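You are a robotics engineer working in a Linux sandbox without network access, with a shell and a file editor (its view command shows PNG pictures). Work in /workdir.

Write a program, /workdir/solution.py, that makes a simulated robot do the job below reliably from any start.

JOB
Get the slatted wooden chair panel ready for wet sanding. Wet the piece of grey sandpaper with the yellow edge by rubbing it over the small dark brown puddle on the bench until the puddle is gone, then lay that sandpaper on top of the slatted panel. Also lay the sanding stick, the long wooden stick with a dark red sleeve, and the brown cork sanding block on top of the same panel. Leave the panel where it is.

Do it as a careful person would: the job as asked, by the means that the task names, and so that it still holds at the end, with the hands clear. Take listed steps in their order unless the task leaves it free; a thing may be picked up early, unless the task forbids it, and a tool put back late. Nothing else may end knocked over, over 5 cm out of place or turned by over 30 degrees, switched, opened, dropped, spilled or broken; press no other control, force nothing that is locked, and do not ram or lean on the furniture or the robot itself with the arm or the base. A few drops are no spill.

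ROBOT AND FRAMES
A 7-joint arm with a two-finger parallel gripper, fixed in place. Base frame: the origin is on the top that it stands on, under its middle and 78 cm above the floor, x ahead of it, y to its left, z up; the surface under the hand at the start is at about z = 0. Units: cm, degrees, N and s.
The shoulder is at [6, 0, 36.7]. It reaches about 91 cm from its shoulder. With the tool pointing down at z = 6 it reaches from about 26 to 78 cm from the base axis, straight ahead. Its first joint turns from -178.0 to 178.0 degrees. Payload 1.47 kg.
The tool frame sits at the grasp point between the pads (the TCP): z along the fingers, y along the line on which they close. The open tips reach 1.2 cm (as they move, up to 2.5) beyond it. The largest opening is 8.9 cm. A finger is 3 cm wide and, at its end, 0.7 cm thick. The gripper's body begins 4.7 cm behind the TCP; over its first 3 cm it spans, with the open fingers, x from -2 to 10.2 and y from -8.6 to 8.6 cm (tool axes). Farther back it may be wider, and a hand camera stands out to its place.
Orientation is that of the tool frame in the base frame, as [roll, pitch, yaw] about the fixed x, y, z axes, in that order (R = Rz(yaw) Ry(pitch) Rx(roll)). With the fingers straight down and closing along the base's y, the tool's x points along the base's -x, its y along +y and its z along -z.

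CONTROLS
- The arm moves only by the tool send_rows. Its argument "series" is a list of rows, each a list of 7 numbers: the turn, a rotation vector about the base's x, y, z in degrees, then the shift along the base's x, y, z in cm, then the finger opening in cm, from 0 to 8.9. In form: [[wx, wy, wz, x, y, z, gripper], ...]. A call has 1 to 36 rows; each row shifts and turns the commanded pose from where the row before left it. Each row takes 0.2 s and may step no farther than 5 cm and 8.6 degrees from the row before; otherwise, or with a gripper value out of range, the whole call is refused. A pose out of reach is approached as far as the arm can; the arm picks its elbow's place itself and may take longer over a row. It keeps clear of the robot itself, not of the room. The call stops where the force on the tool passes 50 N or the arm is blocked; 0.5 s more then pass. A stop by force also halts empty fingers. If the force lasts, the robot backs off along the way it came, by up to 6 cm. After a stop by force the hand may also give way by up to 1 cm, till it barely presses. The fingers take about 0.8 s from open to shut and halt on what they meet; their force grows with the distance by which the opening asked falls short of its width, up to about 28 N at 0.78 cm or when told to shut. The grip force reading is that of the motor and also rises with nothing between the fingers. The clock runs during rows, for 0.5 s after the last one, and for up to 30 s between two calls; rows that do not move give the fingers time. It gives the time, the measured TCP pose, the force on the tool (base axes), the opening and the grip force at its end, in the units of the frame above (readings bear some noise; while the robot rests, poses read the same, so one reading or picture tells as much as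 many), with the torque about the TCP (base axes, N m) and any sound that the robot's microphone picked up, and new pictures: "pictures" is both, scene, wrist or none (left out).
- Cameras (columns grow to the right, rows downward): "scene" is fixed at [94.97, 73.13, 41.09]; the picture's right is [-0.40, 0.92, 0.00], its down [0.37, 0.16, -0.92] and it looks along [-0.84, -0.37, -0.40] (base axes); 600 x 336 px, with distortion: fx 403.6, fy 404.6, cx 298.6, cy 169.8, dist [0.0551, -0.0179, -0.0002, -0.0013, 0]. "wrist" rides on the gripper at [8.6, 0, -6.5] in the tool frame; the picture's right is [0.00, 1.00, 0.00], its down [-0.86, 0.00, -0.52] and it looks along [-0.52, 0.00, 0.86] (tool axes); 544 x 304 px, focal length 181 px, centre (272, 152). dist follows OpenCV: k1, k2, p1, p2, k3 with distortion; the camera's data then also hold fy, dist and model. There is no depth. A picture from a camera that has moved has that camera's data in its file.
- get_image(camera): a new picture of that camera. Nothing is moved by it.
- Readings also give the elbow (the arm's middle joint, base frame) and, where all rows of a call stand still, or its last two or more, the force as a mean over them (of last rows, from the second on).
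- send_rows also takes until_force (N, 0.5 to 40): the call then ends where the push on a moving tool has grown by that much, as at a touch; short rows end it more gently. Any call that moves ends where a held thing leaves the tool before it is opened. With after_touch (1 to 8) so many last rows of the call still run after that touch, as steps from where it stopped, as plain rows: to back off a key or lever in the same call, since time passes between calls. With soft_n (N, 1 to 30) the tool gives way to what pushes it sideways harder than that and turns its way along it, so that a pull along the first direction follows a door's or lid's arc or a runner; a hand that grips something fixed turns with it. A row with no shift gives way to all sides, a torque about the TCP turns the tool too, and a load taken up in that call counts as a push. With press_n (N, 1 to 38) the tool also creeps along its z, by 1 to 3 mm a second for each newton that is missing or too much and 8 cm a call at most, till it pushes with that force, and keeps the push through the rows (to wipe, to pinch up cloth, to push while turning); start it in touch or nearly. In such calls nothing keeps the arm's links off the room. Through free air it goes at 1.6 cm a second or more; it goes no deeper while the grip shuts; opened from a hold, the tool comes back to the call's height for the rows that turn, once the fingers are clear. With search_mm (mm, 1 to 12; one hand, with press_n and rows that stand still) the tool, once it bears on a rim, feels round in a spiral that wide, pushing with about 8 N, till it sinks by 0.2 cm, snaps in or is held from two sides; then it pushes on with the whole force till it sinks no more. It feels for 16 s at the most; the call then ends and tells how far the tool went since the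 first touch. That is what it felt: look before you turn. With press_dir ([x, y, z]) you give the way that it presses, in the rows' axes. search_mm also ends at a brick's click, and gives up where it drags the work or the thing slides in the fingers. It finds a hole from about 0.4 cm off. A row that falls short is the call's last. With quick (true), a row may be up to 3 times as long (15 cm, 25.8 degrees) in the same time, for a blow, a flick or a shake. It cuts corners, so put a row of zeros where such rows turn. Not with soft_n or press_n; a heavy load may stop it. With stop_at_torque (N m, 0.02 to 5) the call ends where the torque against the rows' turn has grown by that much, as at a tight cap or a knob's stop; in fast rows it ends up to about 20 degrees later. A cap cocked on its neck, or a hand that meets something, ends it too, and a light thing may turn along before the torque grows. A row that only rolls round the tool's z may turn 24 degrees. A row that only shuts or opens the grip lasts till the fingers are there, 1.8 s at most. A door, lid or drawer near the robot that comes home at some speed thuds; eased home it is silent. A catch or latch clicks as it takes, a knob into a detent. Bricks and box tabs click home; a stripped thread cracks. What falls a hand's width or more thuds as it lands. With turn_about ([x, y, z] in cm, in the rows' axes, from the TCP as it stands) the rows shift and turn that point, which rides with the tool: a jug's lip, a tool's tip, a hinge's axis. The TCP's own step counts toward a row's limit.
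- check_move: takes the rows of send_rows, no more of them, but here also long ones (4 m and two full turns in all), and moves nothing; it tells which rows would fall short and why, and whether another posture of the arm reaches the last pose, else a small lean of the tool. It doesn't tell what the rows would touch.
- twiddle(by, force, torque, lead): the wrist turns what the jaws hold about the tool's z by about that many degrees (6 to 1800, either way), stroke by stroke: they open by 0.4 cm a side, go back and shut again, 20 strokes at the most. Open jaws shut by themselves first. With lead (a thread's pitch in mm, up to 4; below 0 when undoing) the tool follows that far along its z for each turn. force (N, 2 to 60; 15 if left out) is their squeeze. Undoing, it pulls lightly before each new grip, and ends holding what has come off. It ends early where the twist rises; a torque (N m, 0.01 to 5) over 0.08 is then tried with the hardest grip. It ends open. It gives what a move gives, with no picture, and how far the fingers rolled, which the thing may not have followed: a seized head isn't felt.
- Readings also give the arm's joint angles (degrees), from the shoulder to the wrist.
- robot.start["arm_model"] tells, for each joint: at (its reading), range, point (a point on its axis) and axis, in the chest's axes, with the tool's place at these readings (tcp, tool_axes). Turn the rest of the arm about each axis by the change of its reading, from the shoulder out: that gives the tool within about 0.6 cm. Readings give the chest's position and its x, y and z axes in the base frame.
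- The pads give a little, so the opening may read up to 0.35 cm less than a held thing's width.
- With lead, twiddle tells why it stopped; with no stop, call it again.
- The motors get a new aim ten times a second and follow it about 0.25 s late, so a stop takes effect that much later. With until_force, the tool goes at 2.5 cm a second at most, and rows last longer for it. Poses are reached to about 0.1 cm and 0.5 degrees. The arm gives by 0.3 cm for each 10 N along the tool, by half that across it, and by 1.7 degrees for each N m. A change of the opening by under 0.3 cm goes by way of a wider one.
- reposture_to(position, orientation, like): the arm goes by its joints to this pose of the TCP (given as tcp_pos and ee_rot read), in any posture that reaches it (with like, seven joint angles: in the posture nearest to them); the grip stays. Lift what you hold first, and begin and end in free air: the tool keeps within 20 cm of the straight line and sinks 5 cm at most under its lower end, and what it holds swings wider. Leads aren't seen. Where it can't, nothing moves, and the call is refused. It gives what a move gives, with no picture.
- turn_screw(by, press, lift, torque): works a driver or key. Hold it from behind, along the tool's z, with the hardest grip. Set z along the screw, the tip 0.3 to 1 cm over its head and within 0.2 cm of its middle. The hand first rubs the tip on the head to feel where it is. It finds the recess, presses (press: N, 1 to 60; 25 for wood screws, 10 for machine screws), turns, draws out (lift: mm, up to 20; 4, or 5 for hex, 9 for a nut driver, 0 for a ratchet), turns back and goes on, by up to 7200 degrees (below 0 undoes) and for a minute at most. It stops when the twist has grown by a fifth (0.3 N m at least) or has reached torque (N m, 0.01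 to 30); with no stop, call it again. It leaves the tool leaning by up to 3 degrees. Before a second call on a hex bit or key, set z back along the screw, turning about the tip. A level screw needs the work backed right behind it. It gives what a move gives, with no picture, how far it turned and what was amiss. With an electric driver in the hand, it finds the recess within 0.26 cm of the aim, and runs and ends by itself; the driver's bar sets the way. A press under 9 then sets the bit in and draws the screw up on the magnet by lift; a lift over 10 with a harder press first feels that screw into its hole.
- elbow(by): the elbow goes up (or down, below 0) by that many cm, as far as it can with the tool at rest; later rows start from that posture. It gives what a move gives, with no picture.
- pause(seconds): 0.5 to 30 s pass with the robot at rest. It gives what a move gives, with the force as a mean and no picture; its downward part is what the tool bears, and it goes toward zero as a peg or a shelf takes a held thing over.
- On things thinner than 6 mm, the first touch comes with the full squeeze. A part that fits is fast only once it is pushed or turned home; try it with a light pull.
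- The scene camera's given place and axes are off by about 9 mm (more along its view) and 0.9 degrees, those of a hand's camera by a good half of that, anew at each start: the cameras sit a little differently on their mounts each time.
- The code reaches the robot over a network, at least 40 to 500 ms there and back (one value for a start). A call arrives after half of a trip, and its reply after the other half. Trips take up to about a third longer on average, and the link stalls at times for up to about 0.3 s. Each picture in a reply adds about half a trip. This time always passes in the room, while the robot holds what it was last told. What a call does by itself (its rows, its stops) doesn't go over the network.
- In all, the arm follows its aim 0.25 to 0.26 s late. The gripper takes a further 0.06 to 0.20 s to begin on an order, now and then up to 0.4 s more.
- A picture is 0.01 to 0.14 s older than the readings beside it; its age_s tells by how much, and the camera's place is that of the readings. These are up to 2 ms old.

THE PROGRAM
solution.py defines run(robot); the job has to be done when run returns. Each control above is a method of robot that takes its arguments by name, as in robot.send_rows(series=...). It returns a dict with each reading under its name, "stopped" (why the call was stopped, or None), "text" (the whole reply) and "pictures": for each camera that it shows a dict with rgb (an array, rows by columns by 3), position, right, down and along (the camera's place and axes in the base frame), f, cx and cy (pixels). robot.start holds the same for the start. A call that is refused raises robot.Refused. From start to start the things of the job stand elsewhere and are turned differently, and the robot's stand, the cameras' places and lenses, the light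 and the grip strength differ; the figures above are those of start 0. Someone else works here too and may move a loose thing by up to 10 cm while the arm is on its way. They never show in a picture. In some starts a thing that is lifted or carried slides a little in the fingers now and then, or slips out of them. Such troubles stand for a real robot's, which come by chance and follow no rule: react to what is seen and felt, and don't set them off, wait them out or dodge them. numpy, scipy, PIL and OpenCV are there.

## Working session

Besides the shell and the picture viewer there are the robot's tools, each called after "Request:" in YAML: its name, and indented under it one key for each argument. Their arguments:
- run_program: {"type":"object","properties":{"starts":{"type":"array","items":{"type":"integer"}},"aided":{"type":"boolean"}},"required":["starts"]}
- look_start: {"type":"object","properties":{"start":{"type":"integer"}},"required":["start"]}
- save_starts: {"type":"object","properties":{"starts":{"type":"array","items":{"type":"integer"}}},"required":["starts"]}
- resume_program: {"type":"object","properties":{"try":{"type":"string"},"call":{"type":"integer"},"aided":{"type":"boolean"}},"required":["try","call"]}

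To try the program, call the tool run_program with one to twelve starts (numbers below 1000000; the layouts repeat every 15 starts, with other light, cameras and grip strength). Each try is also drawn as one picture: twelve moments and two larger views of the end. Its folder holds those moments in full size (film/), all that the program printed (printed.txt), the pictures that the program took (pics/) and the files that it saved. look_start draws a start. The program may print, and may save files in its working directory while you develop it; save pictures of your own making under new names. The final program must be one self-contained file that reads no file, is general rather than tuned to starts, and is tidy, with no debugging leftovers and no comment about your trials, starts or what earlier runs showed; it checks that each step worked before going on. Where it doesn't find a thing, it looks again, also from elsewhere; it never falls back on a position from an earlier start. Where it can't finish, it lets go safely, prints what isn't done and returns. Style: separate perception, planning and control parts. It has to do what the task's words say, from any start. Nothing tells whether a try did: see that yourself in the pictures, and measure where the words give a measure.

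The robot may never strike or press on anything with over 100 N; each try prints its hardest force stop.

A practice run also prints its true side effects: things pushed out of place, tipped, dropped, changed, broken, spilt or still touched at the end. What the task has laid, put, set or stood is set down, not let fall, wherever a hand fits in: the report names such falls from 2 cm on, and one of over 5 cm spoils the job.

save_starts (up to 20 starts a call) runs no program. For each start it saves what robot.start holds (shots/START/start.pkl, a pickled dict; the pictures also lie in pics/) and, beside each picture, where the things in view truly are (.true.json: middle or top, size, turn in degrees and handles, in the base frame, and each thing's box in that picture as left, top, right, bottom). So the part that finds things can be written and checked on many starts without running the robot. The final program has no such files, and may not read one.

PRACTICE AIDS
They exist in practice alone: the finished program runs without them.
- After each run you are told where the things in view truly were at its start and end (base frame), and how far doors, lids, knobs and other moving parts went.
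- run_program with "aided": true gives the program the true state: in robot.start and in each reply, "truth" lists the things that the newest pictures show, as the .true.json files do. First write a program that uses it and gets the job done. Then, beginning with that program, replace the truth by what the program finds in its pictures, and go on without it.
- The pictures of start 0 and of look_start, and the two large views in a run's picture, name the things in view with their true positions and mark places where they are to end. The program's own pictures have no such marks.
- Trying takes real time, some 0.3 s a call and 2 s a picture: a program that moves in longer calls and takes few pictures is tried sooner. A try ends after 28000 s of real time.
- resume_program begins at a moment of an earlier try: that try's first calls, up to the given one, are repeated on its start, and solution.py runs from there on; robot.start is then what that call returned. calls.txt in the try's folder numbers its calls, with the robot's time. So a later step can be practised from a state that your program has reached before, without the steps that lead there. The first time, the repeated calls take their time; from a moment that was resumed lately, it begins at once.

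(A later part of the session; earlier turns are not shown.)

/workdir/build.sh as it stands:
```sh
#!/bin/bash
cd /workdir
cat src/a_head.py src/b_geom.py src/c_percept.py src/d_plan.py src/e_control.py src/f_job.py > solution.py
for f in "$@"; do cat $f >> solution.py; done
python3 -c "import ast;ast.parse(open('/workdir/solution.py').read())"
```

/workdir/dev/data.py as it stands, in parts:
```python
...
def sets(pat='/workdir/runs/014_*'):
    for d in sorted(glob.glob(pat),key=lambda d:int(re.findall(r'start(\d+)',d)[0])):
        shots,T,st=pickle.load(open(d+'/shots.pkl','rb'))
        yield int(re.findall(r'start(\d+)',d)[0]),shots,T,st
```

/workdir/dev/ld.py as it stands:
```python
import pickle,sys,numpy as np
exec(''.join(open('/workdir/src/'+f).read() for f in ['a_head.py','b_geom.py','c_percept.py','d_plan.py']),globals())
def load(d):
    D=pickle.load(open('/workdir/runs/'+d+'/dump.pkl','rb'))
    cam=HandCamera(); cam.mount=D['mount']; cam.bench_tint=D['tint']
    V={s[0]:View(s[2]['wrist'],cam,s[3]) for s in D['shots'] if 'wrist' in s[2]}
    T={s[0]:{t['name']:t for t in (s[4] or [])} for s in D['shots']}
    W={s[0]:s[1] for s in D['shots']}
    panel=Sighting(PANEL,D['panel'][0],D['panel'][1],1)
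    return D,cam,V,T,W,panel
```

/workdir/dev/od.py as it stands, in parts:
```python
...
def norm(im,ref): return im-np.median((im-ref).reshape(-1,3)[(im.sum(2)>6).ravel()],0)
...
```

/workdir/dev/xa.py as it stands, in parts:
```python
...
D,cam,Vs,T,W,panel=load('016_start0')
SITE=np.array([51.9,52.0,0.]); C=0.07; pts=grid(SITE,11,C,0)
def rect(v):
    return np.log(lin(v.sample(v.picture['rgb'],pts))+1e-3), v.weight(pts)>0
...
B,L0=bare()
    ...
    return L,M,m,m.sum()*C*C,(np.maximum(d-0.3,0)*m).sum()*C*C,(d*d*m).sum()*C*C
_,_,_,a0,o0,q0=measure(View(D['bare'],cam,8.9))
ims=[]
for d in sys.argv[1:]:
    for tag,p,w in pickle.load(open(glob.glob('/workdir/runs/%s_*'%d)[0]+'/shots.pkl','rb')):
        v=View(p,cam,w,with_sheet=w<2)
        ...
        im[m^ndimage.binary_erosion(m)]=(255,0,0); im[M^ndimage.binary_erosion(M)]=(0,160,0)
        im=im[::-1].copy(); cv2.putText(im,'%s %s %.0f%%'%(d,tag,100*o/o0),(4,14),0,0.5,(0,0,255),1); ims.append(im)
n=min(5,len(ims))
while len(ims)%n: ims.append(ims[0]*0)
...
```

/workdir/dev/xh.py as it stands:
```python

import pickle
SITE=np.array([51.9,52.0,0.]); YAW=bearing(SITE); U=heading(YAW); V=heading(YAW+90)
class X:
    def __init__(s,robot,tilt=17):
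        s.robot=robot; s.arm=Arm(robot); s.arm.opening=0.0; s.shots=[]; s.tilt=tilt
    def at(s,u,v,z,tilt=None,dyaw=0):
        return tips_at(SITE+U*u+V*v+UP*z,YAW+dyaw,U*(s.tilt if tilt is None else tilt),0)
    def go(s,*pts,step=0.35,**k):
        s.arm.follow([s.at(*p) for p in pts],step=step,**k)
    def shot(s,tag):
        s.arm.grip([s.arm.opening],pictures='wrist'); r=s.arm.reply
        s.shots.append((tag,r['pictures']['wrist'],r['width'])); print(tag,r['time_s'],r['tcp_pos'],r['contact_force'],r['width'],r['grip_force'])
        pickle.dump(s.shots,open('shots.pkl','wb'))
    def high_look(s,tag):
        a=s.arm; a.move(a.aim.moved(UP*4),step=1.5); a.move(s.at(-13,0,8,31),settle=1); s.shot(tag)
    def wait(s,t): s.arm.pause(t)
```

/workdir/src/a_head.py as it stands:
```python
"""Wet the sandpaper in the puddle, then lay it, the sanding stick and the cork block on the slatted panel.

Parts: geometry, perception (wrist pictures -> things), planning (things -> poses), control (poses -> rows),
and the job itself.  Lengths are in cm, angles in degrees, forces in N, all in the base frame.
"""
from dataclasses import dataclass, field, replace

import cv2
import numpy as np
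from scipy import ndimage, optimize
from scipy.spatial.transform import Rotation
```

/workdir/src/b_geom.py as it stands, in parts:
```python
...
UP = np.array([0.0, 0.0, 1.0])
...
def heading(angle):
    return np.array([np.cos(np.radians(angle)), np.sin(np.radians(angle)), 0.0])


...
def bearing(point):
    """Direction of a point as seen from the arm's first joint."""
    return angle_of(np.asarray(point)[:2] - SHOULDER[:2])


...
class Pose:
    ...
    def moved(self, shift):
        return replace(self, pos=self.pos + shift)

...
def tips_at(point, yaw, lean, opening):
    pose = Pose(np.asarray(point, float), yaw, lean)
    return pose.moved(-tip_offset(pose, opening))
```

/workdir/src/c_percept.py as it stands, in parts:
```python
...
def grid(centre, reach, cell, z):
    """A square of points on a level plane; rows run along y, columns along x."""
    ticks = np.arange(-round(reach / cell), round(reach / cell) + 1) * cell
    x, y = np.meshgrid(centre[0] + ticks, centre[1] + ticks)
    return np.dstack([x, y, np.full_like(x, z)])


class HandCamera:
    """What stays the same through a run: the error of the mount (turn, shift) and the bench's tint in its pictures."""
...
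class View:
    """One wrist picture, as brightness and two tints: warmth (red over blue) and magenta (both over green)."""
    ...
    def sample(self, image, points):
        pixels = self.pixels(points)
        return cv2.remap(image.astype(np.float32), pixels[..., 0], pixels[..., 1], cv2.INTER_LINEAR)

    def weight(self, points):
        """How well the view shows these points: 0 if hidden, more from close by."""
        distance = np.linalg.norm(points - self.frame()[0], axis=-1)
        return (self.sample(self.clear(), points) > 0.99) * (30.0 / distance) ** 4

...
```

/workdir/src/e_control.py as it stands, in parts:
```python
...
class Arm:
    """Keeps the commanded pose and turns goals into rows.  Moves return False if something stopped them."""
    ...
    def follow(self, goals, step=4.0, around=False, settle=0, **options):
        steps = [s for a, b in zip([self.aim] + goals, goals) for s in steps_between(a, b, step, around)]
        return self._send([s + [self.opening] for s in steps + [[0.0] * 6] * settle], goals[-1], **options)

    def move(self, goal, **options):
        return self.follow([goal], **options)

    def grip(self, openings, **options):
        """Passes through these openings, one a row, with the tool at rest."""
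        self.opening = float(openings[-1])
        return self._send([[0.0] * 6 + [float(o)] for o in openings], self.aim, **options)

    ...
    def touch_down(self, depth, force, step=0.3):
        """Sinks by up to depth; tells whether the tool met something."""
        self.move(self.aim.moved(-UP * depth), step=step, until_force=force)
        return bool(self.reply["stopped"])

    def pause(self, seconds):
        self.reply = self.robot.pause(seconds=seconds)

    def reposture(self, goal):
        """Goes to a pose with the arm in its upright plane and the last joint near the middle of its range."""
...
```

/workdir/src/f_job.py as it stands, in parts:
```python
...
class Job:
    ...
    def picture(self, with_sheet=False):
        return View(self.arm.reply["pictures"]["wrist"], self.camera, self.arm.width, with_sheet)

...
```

View /workdir/tmp/a.png

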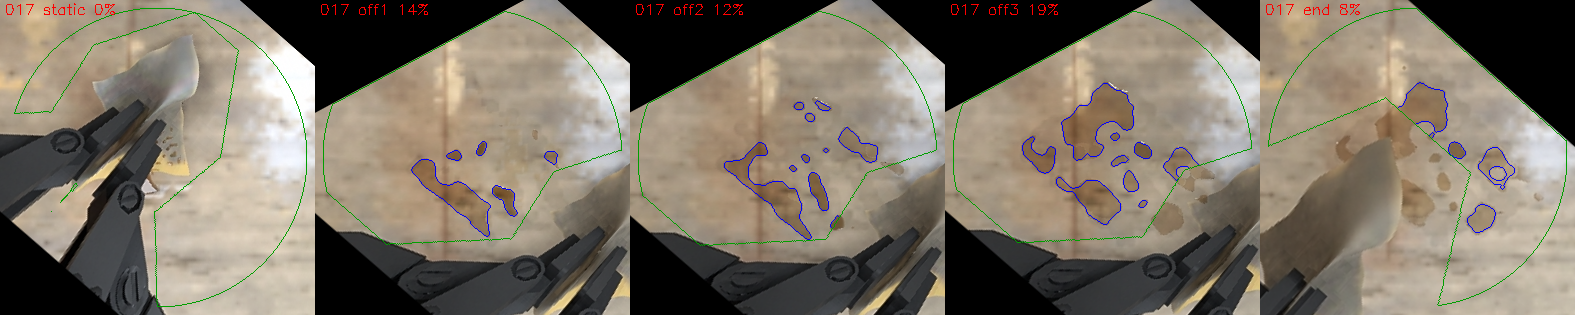

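```bash
cd /workdir; mkdir -p runs/916_x; cat > /tmp/t.py <<'E'
import pickle
D=pickle.load(open('/workdir/runs/016_start0/dump.pkl','rb'))
print([(s[0],s[1][0]) for s in D['shots']])
S=[(str(s[0]),s[2]['wrist'],s[3]) for s in D['shots'] if s[0] in (47,66,76)]+[(str(s[0]),s[2]['wrist'],s[3]) for s in D['shots'][-2:]]
pickle.dump(S,open('/workdir/runs/916_x/shots.pkl','wb'))
E
python3 /tmp/t.py; python3 dev/xa.py 916; rm -r runs/916_x
python3 - <<'E'
s=open('/workdir/dev/xh.py').read()
s=s.replace("a.move(s.at(-13,0,8,31),settle=1)","a.move(s.at(-17,0,11,31),settle=1)")
open('/workdir/dev/xh.py','w').write(s)
E
cat > dev/x2.py <<'E'
def run(robot):
    x=X(robot); a=x.arm
    def dab(u,v,t,tag):
        x.go((u,v,4),step=3); x.go((u,v,0.25),step=0.5); a.grip([1.0]*2); x.wait(t); a.grip([0]*3); x.high_look(tag)
    dab(0,2.5,25,'d1'); x.wait(20)
    dab(0,-2.0,25,'d2'); x.wait(20)
    dab(-3,0,25,'d3')
    dab(-2,2,25,'d4')
    dab(1.5,0,25,'d5')
E
./build.sh dev/xh.py dev/x2.py
```

```text
[(3, 'sweep'), (5, 'sweep'), (7, 'sweep'), (9, 'sweep'), (11, 'sweep'), (13, 'locate'), (15, 'find_puddle'), (17, 'find_puddle'), (19, 'locate'), (21, 'still_there'), (47, '_run_code'), (66, '_run_code'), (74, '_run_code'), (76, 'locate'), (78, 'still_there'), (89, '_run_code'), (91, 'locate'), (93, 'still_there'), (104, '_run_code'), (106, '_run_code'), (108, '_run_code')]
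916 47 area 10.5 (of 16.4) offset 9.4% sqrt 4.8%
916 66 area 20.1 (of 16.4) offset 18.8% sqrt 9.1%
916 76 area 9.2 (of 16.4) offset 3.8% sqrt 2.2%
916 106 area 22.8 (of 16.4) offset 17.1% sqrt 8.5%
916 108 area 1.6 (of 16.4) offset 0.2% sqrt 0.3%
```

Request:
resume_program:
  try: "016_start0"
  call: 27

```text
start 0: the program ran to its end; ended at 297 s after 42 calls; force stops 0; side effects: sandpaper is still touched; picture: runs/018_start0/film.png
truly, at the start (base frame, cm): grey sandpaper middle [49.0, 63.6, 0.2], its own corners [[51.4, 70.0, 0.4], [44.2, 67.3, 0.2], [46.9, 57.9, 1.1], [54.2, 59.6, 0.0]], 100% lying open; slatted chair panel middle [10.0, 45.8, 1.4], turned 92.0 degrees; sanding stick middle [35.3, 51.8, 1.4], turned -82.0 degrees; sanding block middle [39.9, 16.6, 1.5], turned -8.0 degrees
truly, at the end (base frame, cm): grey sandpaper middle [41.3, 40.6, 11.4], its own corners [[44.8, 45.9, 13.0], [39.1, 43.0, 8.9], [37.5, 36.2, 10.7], [44.4, 37.7, 9.2]], 55% lying open; slatted chair panel middle [10.0, 45.8, 1.4], turned 92.0 degrees; sanding stick middle [35.3, 51.8, 1.4], turned -82.0 degrees; sanding block middle [39.9, 16.6, 1.5], turned -8.0 degrees; crumpled sandpaper scrap middle [66.6, 40.9, 0.4], its own corners [[67.4, 42.3, 0.1], [65.0, 41.5, 0.0], [65.7, 39.3, 0.0], [68.0, 40.5, 0.1]], 100% lying open; crumpled paper scrap middle [69.4, 45.5, 0.6], its own corners [[69.1, 48.9, 0.3], [65.9, 46.7, 0.4], [69.8, 42.0, 0.0], [73.3, 44.9, 0.1]], 100% lying open
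d1 101.8 [40.79, 39.38, 13.66] [-0.1, 0.2, -0.2] 0.17 28.0
d2 160.9 [40.45, 39.45, 13.93] [0.1, -0.1, 0.3] 0.16 27.9
d3 220.0 [40.69, 39.16, 14.03] [0.8, 0.2, 0.2] 0.18 27.8
d4 258.4 [40.83, 39.26, 14.07] [-1.3, 1.0, -0.1] 0.14 27.4
d5 296.7 [40.39, 39.39, 13.76] [-0.6, -0.1, -0.1] 0.16 27.6
```

```bash
cd /workdir; python3 dev/xa.py 018
```

```text
018 d1 area 12.3 (of 16.4) offset 26.6% sqrt 15.2%
018 d2 area 9.5 (of 16.4) offset 16.8% sqrt 9.0%
018 d3 area 9.7 (of 16.4) offset 15.7% sqrt 8.1%
018 d4 area 11.1 (of 16.4) offset 20.7% sqrt 10.9%
018 d5 area 17.0 (of 16.4) offset 26.2% sqrt 13.1%
```

View /workdir/tmp/a.png

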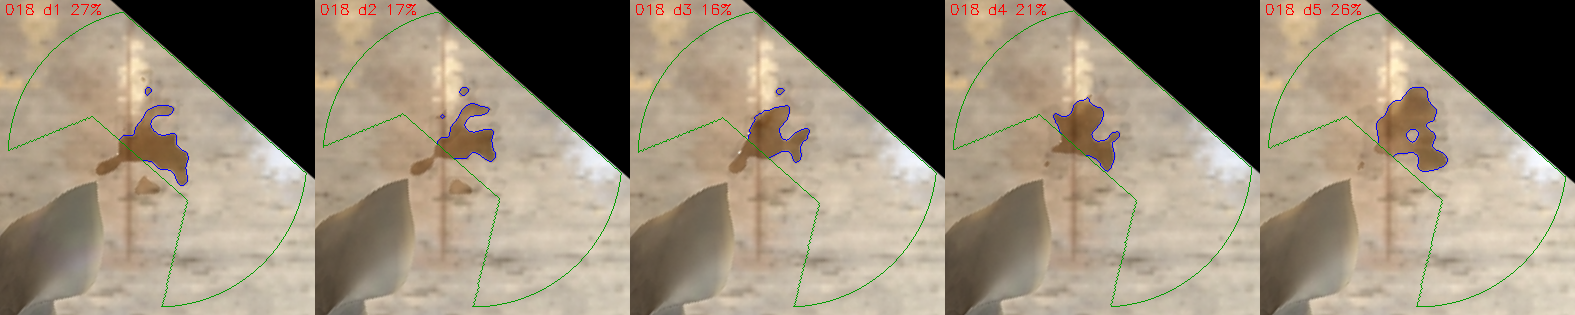

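```bash
cd /workdir; python3 - <<'E'
s=open('/workdir/dev/xh.py').read()
s=s.replace("def high_look(s,tag):","def high_look(s,tag,u=0,v=0):").replace("a.move(s.at(-17,0,11,31),settle=1)","a.move(s.at(u-21,v,18,31),settle=1)")
open('/workdir/dev/xh.py','w').write(s)
s=open('/workdir/dev/xa.py').read()
s=s.replace("C=0.07; pts=grid(SITE,11,C,0)","R=float(os.environ.get('R',11)); C=R/157; pts=grid(SITE,R,C,0)").replace("<10.5","<R-.5")
open('/workdir/dev/xa.py','w').write(s)
E
cat > dev/x3.py <<'E'
def run(robot):
    x=X(robot); a=x.arm
    x.opening=0; a.opening=0.0
    x.high_look('d5')
    def dab(u,v,t,tag):
        x.go((u,v,4),step=3); x.go((u,v,0.25),step=0.5); a.grip([1.0]*2); x.wait(t); a.grip([0]*3); x.wait(2); x.high_look(tag)
    dab(0,0,10,'site')
    dab(-4,-11,5,'drydab')
    x.go((4,10,4),step=3); x.go((4,10,0.25),step=0.5); a.grip([0]*15,press_n=10,press_dir=[0,0,-1]); x.high_look('drypress')
    x.go((-12,0,4),step=3); x.go((-12,0,0.25),step=0.5); a.follow([a.aim.moved(V*3),a.aim.moved(-V*3),a.aim],step=0.6,press_n=4,press_dir=[0,0,-1]); x.high_look('dryrub',u=-8)
E
./build.sh dev/xh.py dev/x3.py; tail -3 runs/018_start0/calls.txt
```

```text
67 293.5 s send_rows
68 295.7 s send_rows
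69 296.7 s send_rows
```

Request:
resume_program:
  try: "018_start0"
  call: 69

```text
start 0: the program ran to its end; ended at 390 s after 33 calls; force stops 0; side effects: sandpaper is still touched; picture: runs/019_start0/film.png
truly, at the start (base frame, cm): grey sandpaper middle [49.0, 63.6, 0.2], its own corners [[51.4, 70.0, 0.4], [44.2, 67.3, 0.2], [46.9, 57.9, 1.1], [54.2, 59.6, 0.0]], 100% lying open; slatted chair panel middle [10.0, 45.8, 1.4], turned 92.0 degrees; sanding stick middle [35.3, 51.8, 1.4], turned -82.0 degrees; sanding block middle [39.9, 16.6, 1.5], turned -8.0 degrees
truly, at the end (base frame, cm): grey sandpaper middle [33.4, 31.7, 18.2], its own corners [[36.7, 37.2, 19.9], [31.0, 34.0, 15.9], [29.5, 27.4, 17.5], [36.4, 28.9, 15.8]], 57% lying open; slatted chair panel middle [10.0, 45.8, 1.4], turned 92.0 degrees; sanding stick middle [35.3, 51.8, 1.4], turned -82.0 degrees; sanding block middle [39.9, 16.6, 1.5], turned -8.0 degrees; crumpled sandpaper scrap middle [66.6, 40.9, 0.4], its own corners [[67.4, 42.3, 0.1], [65.0, 41.5, 0.0], [65.7, 39.3, 0.0], [68.0, 40.5, 0.1]], 100% lying open
d5 300.8 [38.15, 36.06, 20.98] [0.9, -0.6, -0.4] 0.17 27.9
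site 332.5 [38.55, 36.13, 21.01] [-0.6, -0.4, 0.2] 0.2 8.4
drydab 360.3 [38.36, 36.06, 20.83] [-0.5, 0.4, -0.1] 0.18 6.2
drypress 375.0 [38.01, 36.23, 20.08] [-0.3, -0.1, 0.2] 0.18 6.4
dryrub 389.3 [32.5, 30.52, 20.53] [0.4, 0.9, 0.3] 0.18 6.8
```

```bash
cd /workdir; R=17 python3 dev/xa.py 019
```

```text
019 d5 area 27.6 (of 20.4) offset 32.8% sqrt 16.3%
019 site area 25.2 (of 20.4) offset 30.3% sqrt 15.3%
019 drydab area 23.5 (of 20.4) offset 29.5% sqrt 15.0%
019 drypress area 23.7 (of 20.4) offset 29.7% sqrt 14.9%
019 dryrub area 17.2 (of 20.4) offset 19.7% sqrt 10.2%
```

View /workdir/tmp/a.png

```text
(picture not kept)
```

```bash
cd /workdir; cat runs/011_start0/printed.txt | head -12; cat > /tmp/t.py <<'E'
exec(open('/workdir/dev/ld.py').read())
def lin(x): 
    x=x/255.; return np.where(x<0.04045,x/12.92,((np.abs(x)+.055)/1.055)**2.4)
rows=[]
for d in ('016_start0','016_start9','016_start4'):
    D,cam,V,T,W,panel=load(d)
    pts=grid(D['puddle'],12,0.06,0)
    a=View(D['bare'],cam,8.9); b=V[sorted(V)[-2]]
    A,B=[np.log(lin(v.sample(v.picture['rgb'],pts))+1e-3).astype(np.float32) for v in (a,b)]
    wm=np.eye(2,3,dtype=np.float32); mask=(np.linalg.norm(pts-D['puddle'],axis=-1)>6)&(pts[...,1]<D['puddle'][1]+4)&(a.weight(pts)>0)&(b.weight(pts)>0)
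    _,wm=cv2.findTransformECC(A[...,0].copy(),B[...,0].copy(),wm,cv2.MOTION_AFFINE,(3,100,1e-5),mask.astype(np.uint8),3)
    B=cv2.warpAffine(B,wm,B.shape[1::-1],flags=cv2.INTER_LINEAR+cv2.WARP_INVERSE_MAP)
    dd=A-B; dd-=np.median(dd[mask],0); dd=cv2.GaussianBlur(dd,(0,0),2)
    rows.append(np.vstack([np.clip(200-dd[::-1,:,0]*600,0,255),np.clip(200-(dd[...,2]-dd[...,0])[::-1]*600,0,255)]))
cv2.imwrite('/workdir/tmp/a.png',np.hstack(rows).astype(np.uint8))
for r in ('018','019'):
  for tag,p,w in pickle.load(open('/workdir/runs/%s_start0/shots.pkl'%r,'rb')):
    im=p['rgb'].astype(float)
    print(r,tag,np.median(im[140:165,262:282].reshape(-1,3),0),np.median(im[20:60,200:340].reshape(-1,3),0),np.median(im[190:215,264:280].reshape(-1,3),0))
E
python3 /tmp/t.py
```

```text
0.6 0.56 0.0 [52.7, 53.0, 0.9]
0.4 0.29 4.4 [52.7, 53.2, 1.8]
look [47.2, 45.3, 11.6] 0.29 4.4
[55.47 53.07  2.88] [1.3, -0.2, 2.1]
[52.49 52.61  2.89] [-0.8, 1.2, 1.1]
look [47.1, 45.1, 11.0] 0.29 4.4
[49.9  52.03  2.88] [0.1, 0.1, 1.5]
[52.59 52.51  2.96] [-0.4, 0.1, 0.5]
look [47.4, 45.1, 11.2] 0.29 4.3
[54.92 53.17  2.98] [0.3, -0.4, 0.2]
[52.25 52.54  3.  ] [-0.1, -0.3, 1.8]
look [47.0, 44.8, 11.7] 0.29 4.1
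018 d1 [110.5 107.   98.5] [191. 172. 149.] [53. 54. 56.]
018 d2 [110. 106.  98.] [192. 173. 150.] [53.  54.5 56. ]
018 d3 [112. 108. 100.] [194. 177. 154.] [54. 55. 57.]
018 d4 [109. 106.  97.] [188. 171. 149.] [52. 54. 56.]
018 d5 [116.  113.5 104. ] [197. 176. 151.] [57.  58.  59.5]
019 d5 [102. 100.  91.] [183. 166. 144.] [49. 50. 52.]
019 site [104. 101.  93.] [185. 169. 148.] [50. 51. 52.]
019 drydab [101.  97.  90.] [179. 162. 142.] [49. 49. 49.]
019 drypress [113. 110. 101.] [199. 179. 155.] [56. 57. 56.]
019 dryrub [111. 108.  99.] [194. 177. 155.] [53. 54. 54.]
```

View /workdir/tmp/a.png

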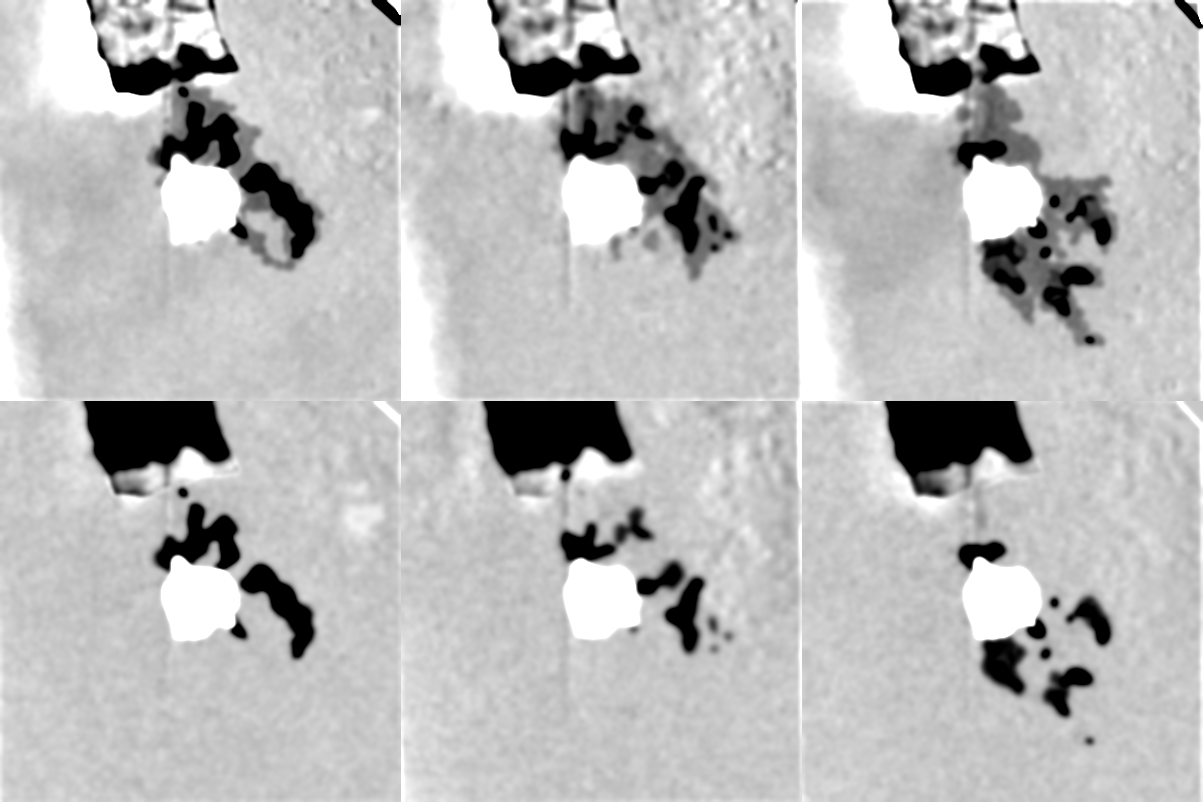

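```bash
cd /workdir; cat > dev/x4.py <<'E'
def run(robot):
    x=X(robot); a=x.arm; a.opening=8.9
    for k in range(5):
        x.shot('t%d'%(k*90))
        if k<4:
            for _ in range(3): x.wait(30)
E
./build.sh dev/xh.py dev/x4.py
```

```text
(no output)
```

Request:
resume_program:
  try: "016_start0"
  call: 106

```text
start 0: the program ran to its end; ended at 622 s after 17 calls; force stops 0; side effects: none; picture: runs/020_start0/film.png
truly, at the start (base frame, cm): grey sandpaper middle [49.0, 63.6, 0.2], its own corners [[51.4, 70.0, 0.4], [44.2, 67.3, 0.2], [46.9, 57.9, 1.1], [54.2, 59.6, 0.0]], 100% lying open; slatted chair panel middle [10.0, 45.8, 1.4], turned 92.0 degrees; sanding stick middle [35.3, 51.8, 1.4], turned -82.0 degrees; sanding block middle [39.9, 16.6, 1.5], turned -8.0 degrees
truly, at the end (base frame, cm): grey sandpaper middle [0.9, 53.2, 3.4], its own corners [[-1.2, 59.4, 3.5], [-3.3, 52.1, 2.7], [1.5, 47.5, 3.7], [6.0, 53.0, 2.7]], 76% lying open; slatted chair panel middle [10.0, 45.8, 1.4], turned 92.0 degrees; sanding stick middle [12.2, 46.2, 4.1], turned -87.0 degrees; sanding block middle [20.6, 39.8, 4.2], turned 92.0 degrees; crumpled sandpaper scrap middle [66.6, 40.9, 0.4], its own corners [[67.4, 42.3, 0.1], [65.0, 41.5, 0.0], [65.7, 39.3, 0.0], [68.0, 40.5, 0.1]], 100% lying open; crumpled paper scrap middle [69.4, 45.5, 0.6], its own corners [[69.1, 48.9, 0.3], [65.9, 46.7, 0.4], [69.8, 42.0, 0.0], [73.3, 44.9, 0.1]], 100% lying open
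t0 247.1 [46.91, 46.12, 13.96] [-0.7, 0.1, 0.2] 8.88 0.3
t90 340.7 [46.91, 46.12, 13.96] [-1.0, -0.5, 0.1] 8.88 0.1
t180 434.3 [46.91, 46.12, 13.96] [-0.4, -0.2, -0.4] 8.88 0.1
t270 527.9 [46.91, 46.12, 13.96] [-0.3, 0.9, 0.7] 8.88 0.0
t360 621.6 [46.91, 46.12, 13.96] [-0.1, 0.7, 0.6] 8.88 0.0
```

```bash
cd /workdir; python3 - <<'E'
s=open('/workdir/dev/xa.py').read()
s=s.replace("ims.append(im)\n","""dd=cv2.GaussianBlur(L0[...,0]-L[...,0],(0,0),2); dd-=np.median(dd[M]); g=np.clip(200-dd*500,0,255).astype(np.uint8)[::-1,:,None].repeat(3,2)
        ims.append(np.vstack([im,g]) if os.environ.get('G') else im)\n""")
open('/workdir/dev/xa.py','w').write(s)
E
G=1 python3 dev/xa.py 020
```

```text
020 t0 area 23.0 (of 16.4) offset 17.0% sqrt 8.4%
020 t90 area 23.0 (of 16.4) offset 17.1% sqrt 8.5%
020 t180 area 23.0 (of 16.4) offset 17.3% sqrt 8.6%
020 t270 area 22.9 (of 16.4) offset 17.0% sqrt 8.5%
020 t360 area 23.0 (of 16.4) offset 17.2% sqrt 8.5%
```

View /workdir/tmp/a.png

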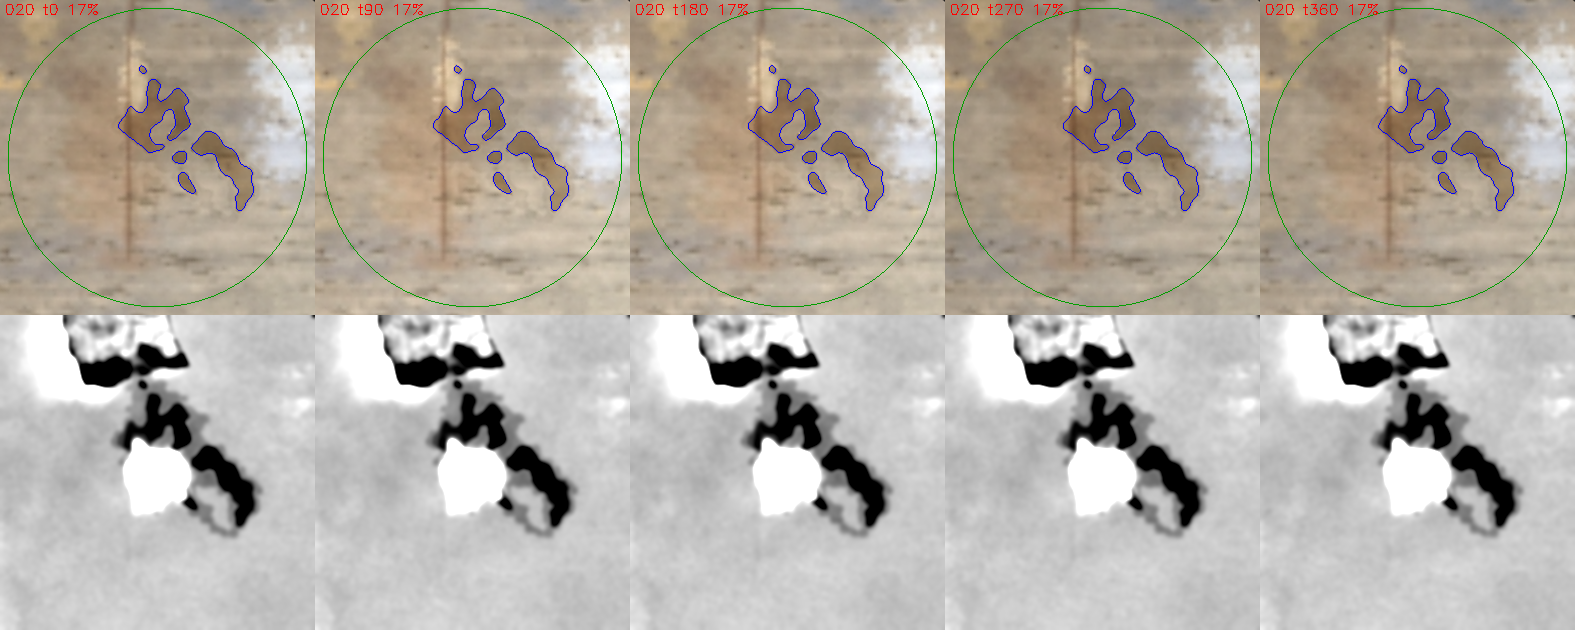

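```bash
cd /workdir; python3 - <<'E'
s=open('/workdir/dev/xa.py').read()
i=s.index('_,_,_,a0')
open('/workdir/dev/xb.py','w').write(s[:i])
E
cat > /tmp/t.py <<'E'
exec(open('/workdir/dev/xb.py').read())
def patches(v):
    L,M=rect(v); M=(View(v.picture,cam,v.opening).weight(pts)>0)&(np.linalg.norm(pts-SITE,axis=-1)<9.5)
    d=L[...,0]-L[...,2]-B; d-=np.median(d[M]); d=cv2.GaussianBlur(d,(0,0),1.0)
    m=ndimage.binary_opening((d>0.28)&M&(L[...,1]>-4.5),iterations=2)
    lab,n=ndimage.label(m); out=[]
    for j in range(1,n+1):
        top=np.percentile(d[lab==j],75); out.append((d[lab==j].sum()*C*C/top*1.08,top))
    return out
S=[('bare',View(D['bare'],cam,8.9))]+[('016 %d'%k,Vs[k]) for k in (47,66,106)]
for r in ('017','018','019'):
    S+=[(r+' '+t,View(p,cam,w)) for t,p,w in pickle.load(open('/workdir/runs/%s_start0/shots.pkl'%r,'rb'))]
for t,v in S:
    P=patches(v)
    print('%-13s'%t,' '.join('c%.2f:%4.1f'%(c,sum(a*max(d-c,0) for a,d in P)) for c in (0,.3,.45,.55)),'|',' '.join('%.1f@%.2f'%p for p in P if p[0]>0.5))
E
python3 /tmp/t.py
```

```text
bare          c0.00:35.3 c0.30:31.0 c0.45:28.8 c0.55:27.4 | 14.3@2.46
016 47        c0.00: 7.3 c0.30: 3.7 c0.45: 1.9 c0.55: 1.2 | 1.2@0.47 5.1@0.45 5.3@0.74
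016 66        c0.00:13.9 c0.30: 7.3 c0.45: 4.0 c0.55: 1.9 | 0.9@0.48 7.9@0.69 1.0@0.73 0.7@0.70 11.3@0.59
016 106       c0.00:12.2 c0.30: 6.1 c0.45: 3.0 c0.55: 1.0 | 7.3@0.66 0.9@0.65 0.6@0.65 11.4@0.55
017 static    c0.00: 1.4 c0.30: 0.8 c0.45: 0.5 c0.55: 0.3 | 2.1@0.69
017 off1      c0.00: 8.8 c0.30: 4.9 c0.45: 3.0 c0.55: 1.7 | 9.6@0.59 1.6@1.17 0.6@0.53
017 off2      c0.00: 9.8 c0.30: 4.4 c0.45: 2.0 c0.55: 0.9 | 10.2@0.53 0.6@0.88 1.9@0.88 0.5@0.46 3.1@0.38
017 off3      c0.00:17.1 c0.30: 6.8 c0.45: 1.8 c0.55: 0.3 | 3.2@0.38 6.7@0.50 1.1@0.51 4.1@0.45 3.0@0.45 0.5@0.44 14.3@0.52 1.0@0.81
017 end       c0.00:15.1 c0.30: 5.5 c0.45: 1.5 c0.55: 0.2 | 5.0@0.40 2.6@0.35 4.5@0.49 0.8@0.50 0.7@0.34 2.6@0.41 1.1@0.44 0.9@0.79 12.8@0.53
018 d1        c0.00:15.0 c0.30:10.7 c0.45: 8.6 c0.55: 7.3 | 0.5@0.34 1.1@0.51 12.4@1.14
018 d2        c0.00:10.8 c0.30: 6.8 c0.45: 5.0 c0.55: 4.0 | 0.6@0.33 2.2@0.41 0.9@0.49 9.5@0.97
018 d3        c0.00:10.6 c0.30: 6.4 c0.45: 4.3 c0.55: 3.3 | 2.7@0.43 10.9@0.85
018 d4        c0.00:11.8 c0.30: 7.7 c0.45: 5.7 c0.55: 4.6 | 1.0@0.35 1.4@0.49 11.2@0.96
018 d5        c0.00:14.1 c0.30: 8.8 c0.45: 6.3 c0.55: 4.7 | 0.5@0.31 1.5@0.42 15.5@0.85
019 d5        c0.00:14.2 c0.30: 8.6 c0.45: 6.0 c0.55: 4.5 | 3.3@0.37 15.4@0.84
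019 site      c0.00:12.0 c0.30: 7.5 c0.45: 5.5 c0.55: 4.2 | 2.6@0.34 2.0@0.77 10.7@0.90
019 drydab    c0.00:11.6 c0.30: 7.3 c0.45: 5.4 c0.55: 4.3 | 3.1@0.37 1.3@1.00 9.8@0.93
019 drypress  c0.00:11.8 c0.30: 7.3 c0.45: 5.2 c0.55: 4.0 | 3.2@0.39 1.3@1.01 10.6@0.87
019 dryrub    c0.00: 1.3 c0.30: 0.8 c0.45: 0.6 c0.55: 0.4 | 1.7@0.78
```

```bash
cd /workdir; cat > dev/yh.py <<'E'

import pickle, os, re
SITE=np.array([51.9,52.0,0.]); YAW=bearing(SITE); U=heading(YAW); V=heading(YAW+90); DOWN=[0,0,-1]
class X:
    def __init__(s,robot,tilt=17):
        s.robot=robot; s.arm=Arm(robot); s.shots=[]; s.tilt=tilt; s.z0=0.0
    def at(s,u,v,z,tilt=None,dyaw=0):
        return tips_at(SITE+U*u+V*v+UP*(z+s.z0),YAW+dyaw,U*(s.tilt if tilt is None else tilt),0)
    def go(s,*pts,step=0.35,**k):
        s.arm.follow([s.at(*p) for p in pts],step=step,**k)
    def shot(s,tag):
        s.arm.grip([s.arm.opening],pictures='wrist'); r=s.arm.reply
        s.shots.append((tag,r['pictures']['wrist'],r['width']))
        pickle.dump(s.shots,open('shots.pkl','wb'))
    def look(s,tag):
        a=s.arm; a.move(a.aim.moved(UP*4),step=1.5); z0=s.z0; s.z0=0; a.move(s.at(-20,0,22,31),settle=2); s.z0=z0; s.shot(tag)
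    def wait(s,t): s.arm.pause(t)
    def pinch(s,inward=1.5,opening=4.5,dyaw=0,tilt=17):
        a=s.arm; a.reposture(s.at(-20,0,22,31)); a.opening=0.0; s.look('bare')
        c=np.array([49,63.6,0]); d=bearing(c); a.opening=opening
        p=tips_at(c-heading(d)*inward,d+dyaw,heading(d)*tilt,opening)
        a.move(p.moved(UP*2)); a.touch_down(3,3)
        a.grip([opening]*2+list(np.arange(opening-1,0,-1)),press_n=7,press_dir=DOWN); a.grip([0]*6,press_n=7,press_dir=DOWN)
        a.move(a.aim.moved(UP*3-heading(d)*1.5),step=1.5)
    def down(s,u,v,z=0.25):
        s.go((u,v,3),step=3.5); s.go((u,v,z),step=0.6)
    def rub(s,pts,F,step=0.8):
        s.down(*pts[0],0.05); a=s.arm
        a.follow([a.aim.moved(U*(u-pts[0][0])+V*(v-pts[0][1])) for u,v in pts[1:]],step=step,press_n=F,press_dir=DOWN)
    def loose(s,pts,step=0.35,z=0.35,opening=1.0,wait=0):
        s.arm.grip([opening]*2); s.go((*pts[0],z))
        if wait: s.wait(wait)
        s.go(*[(u,v,z) for u,v in pts[1:]],step=step)
    def regrip(s,tag,rise=-0.15):
        a=s.arm; a.move(a.aim.moved(UP*rise)); a.grip([0]*3); s.look(tag)
def lanes(us,v,end=(0,0)):
    pts=[]
    for k,u in enumerate(us): pts+=[(u,v*(-1)**k),(u,-v*(-1)**k)]
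    return pts+[end]
def lanes_u(vs,u0,u1,end=(0,0)):
    pts=[]
    for k,v in enumerate(vs): pts+=[(u0,v),(u1,v)][::(-1)**k]
    return pts+[end]
def spiral(r0,r1,turns,c=(0,0)):
    ts=np.linspace(0,1,8*turns+1); return [(c[0]+(r0+(r1-r0)*t)*np.cos(2*np.pi*turns*t),c[1]+(r0+(r1-r0)*t)*np.sin(2*np.pi*turns*t)) for t in ts]
def run(robot):
    key=int(round(robot.start['pictures']['scene']['f']*1000))
    m=re.findall(r'start(\d+)',os.getcwd()); k=(int(m[0])//15) if m else key
    x=X(robot); f=VARIANTS[k%len(VARIANTS)]; open('variant.txt','w').write(f.__name__+' '+os.getcwd()); f(x)
E
cat > dev/y1.py <<'E'
def P2(x,tag='P2'):
    x.rub([(0,0)]+lanes([0,-1.5,1.5],2.5),2); x.loose([(0,0),(0,-3),(0,4),(0,0)],wait=3); x.wait(3); x.go((0,-8.5,0.35)); x.regrip(tag)
def A(x):
    x.pinch(); P2(x); x.rub(lanes([-3,0,3,6],6),2,1.2); x.look('smearG'); x.down(0,0); x.loose([(0,0),(0,-3),(0,4),(0,-8.5)],wait=3); x.regrip('loose')
def B(x):
    x.pinch(); x.rub(spiral(4.5,0.5,3),3,0.7); x.rub(spiral(4.5,0.5,2),3,0.9); x.loose([(0,0),(0,2),(0,-2),(0,0)],0.3,0.05,1.2,5); x.wait(5); x.regrip('P1',1.2)
    x.down(2,0); x.loose([(2,0),(2,3),(2,-3),(2,0)],0.3,0.05,1.2,5); x.wait(5); x.regrip('P1b',1.2)
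def C(x):
    x.pinch(); P2(x); x.down(0,0); x.loose(lanes([-3,0,3,6],6,(0,-9)),2.5); x.regrip('smearL'); x.down(0,0); x.loose(lanes_u([-6,-2,2,6],-5,7,(0,-9)),2.5); x.regrip('smearL2')
def D(x):
    x.pinch(); x.rub([(0,0)]+lanes([0,-3,3],6),2,2.0); x.look('wideG'); x.down(0,0); x.loose(lanes([3,0,-3],5,(0,-9)),0.6); x.regrip('loose')
def E(x):
    x.pinch(); x.rub([(0,0)]+lanes([0,-1.5,1.5,3],3.5),15); x.look('15N'); x.rub(lanes([-3,-1.5,0,1.5,3,4.5],5),15,1.2); x.look('15Nb')
def F(x):
    x.pinch(); x.down(0,0); x.loose([(0,0),(0,-3),(0,4),(0,-3),(0,4),(0,-9)],0.35,0.2,2.5,5); x.regrip('open2.5')
    x.down(0,0); x.loose([(0,0),(0,4),(0,-9)],0.35,0.2,2.5,5); x.regrip('again')
def G(x):
    x.pinch(); x.down(-2,0); x.loose([(-2,0),(-2,-3),(-2,3),(-2,0),(-11,0)],0.3,wait=5); x.regrip('inward')
    x.down(3,0); x.loose([(3,0),(-11,0)],0.3,wait=5); x.regrip('inward2')
def H(x):
    x.pinch(); x.down(-1.5,0); x.loose(spiral(0.5,4,4,(-1.5,0))+[(-1.5,-9)],0.6,wait=3); x.regrip('spiralout')
    x.down(3.5,0); x.loose(spiral(5,0.5,3,(-1.5,0))+[(-1.5,-9)],0.6); x.regrip('spiralin')
def I(x):
    x.pinch(); x.down(-1.5,0,0.8); x.go(*[(u,v,0.8) for u,v in lanes([-1.5]*4,3.5,(-1.5,-9))],step=0.5); x.look('Ghover')
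    x.down(-1.5,0,1.2); x.go(*[(u,v,1.2) for u,v in lanes([-3,0,3],5,(-1.5,-9))],step=0.5); x.look('Ghover2')
def J(x):
    x.tilt=3; x.pinch(inward=0.5,tilt=12); P2(x,'upright'); x.down(0,0); x.loose([(0,0),(0,4),(0,-8.5)],wait=3); x.regrip('again')
def K(x):
    x.pinch(); x.down(-1.5,7); x.loose([(-1.5,7),(-1.5,-9)],0.08); x.regrip('creep'); x.down(-1.5,-8); x.loose([(-1.5,-8),(-1.5,7)],0.12); x.regrip('back')
def L(x):
    x.pinch(); x.down(-1.5,0); x.loose(lanes([-1.5]*14,2.5,(-1.5,0)),1.6,0.15,1.0); x.go((-1.5,-9,0.3),step=1.5); x.regrip('scrub')
    x.down(-1.5,0); x.loose(lanes([-1.5,1.5]*5,4,(-1.5,-9)),2.5,0.15,1.0); x.regrip('scrub2')
VARIANTS=[A,B,C,D,E,F,G,H,I,J,K,L]
E
cat > dev/ya.py <<'E'
exec(open('/workdir/dev/ld.py').read())
import glob,os,re
def lin(x): 
    x=x/255.; return np.where(x<0.04045,x/12.92,((np.abs(x)+.055)/1.055)**2.4)
cam=HandCamera(); SITE=np.array([51.9,52.0,0.]); C=0.1; YAW=bearing(SITE)
uu,vv=np.meshgrid(np.arange(11,-9,-C),np.arange(12,-12,-C),indexing='ij')
pts=SITE+heading(YAW)*uu[...,None]+heading(YAW+90)*vv[...,None]
cells=[]
for d in sorted(glob.glob('/workdir/runs/%s_*'%sys.argv[1]),key=lambda d:int(re.findall(r'start(\d+)',d)[0])):
    if not os.path.exists(d+'/shots.pkl'): continue
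    S=pickle.load(open(d+'/shots.pkl','rb')); name=open(d+'/variant.txt').read().split()[0]
    Vw=[View(p,cam,w) for t,p,w in S]; L=[np.log(lin(v.sample(v.picture['rgb'],pts))+1e-3).astype(np.float32) for v in Vw]
    w0=L[0][...,0]-L[0][...,2]; pud=(w0-np.median(w0)>1.1)&(np.hypot(uu,vv)<5); full=np.percentile((w0-np.median(w0))[pud],60)
    paper=(pts[...,1]>56.8)&(pts[...,0]<56)&(pts[...,0]>42)
    bad=ndimage.binary_dilation(pud,iterations=4)|paper
    B=cv2.inpaint(np.clip(w0*100+100,0,255).astype(np.uint8),bad.astype(np.uint8),8,cv2.INPAINT_TELEA)/100.-1
    line=name
    for (t,p,w),v,l in list(zip(S,Vw,L))[1:]:
        M=(v.weight(pts)>0)&(l[...,1]>np.median(l[...,1])-1.6)&(pts[...,0]>39)
        dd=l[...,0]-l[...,2]-B; dd-=np.median(dd[M]); dd=cv2.GaussianBlur(dd,(0,0),0.7)*2.4/full
        m=ndimage.binary_opening((dd>0.28)&M,iterations=1); lab,n=ndimage.label(m); P=[]
        for j in range(1,n+1):
            top=np.percentile(dd[lab==j],75)
            if top>0.38: P.append((dd[lab==j].sum()*C*C/top*1.08,top))
        pc=[100*sum(a*max(q-c,0) for a,q in P)/(pud.sum()*C*C*(2.4-c)) for c in (0,.3,.45)]
        line+=' | %s w%.2f A%.0f %.0f/%.0f/%.0f'%(t,w,sum(a for a,q in P),*pc)
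        im=v.sample(v.picture['rgb'],pts)[...,::-1]; im=(im*170/np.median(im[...,1])).clip(0,255).astype(np.uint8).copy()
        cv2.putText(im,'%s %s %.0f'%(name,t,pc[1]),(4,14),0,0.5,(0,0,255),1); cells.append(im)
    print(line)
n=7
while len(cells)%n: cells.append(cells[0]*0)
cv2.imwrite('/workdir/tmp/a.png',np.vstack([np.hstack(cells[i:i+n]) for i in range(0,len(cells),n)]))
E
./build.sh dev/yh.py dev/y1.py
```

```text
(no output)
```

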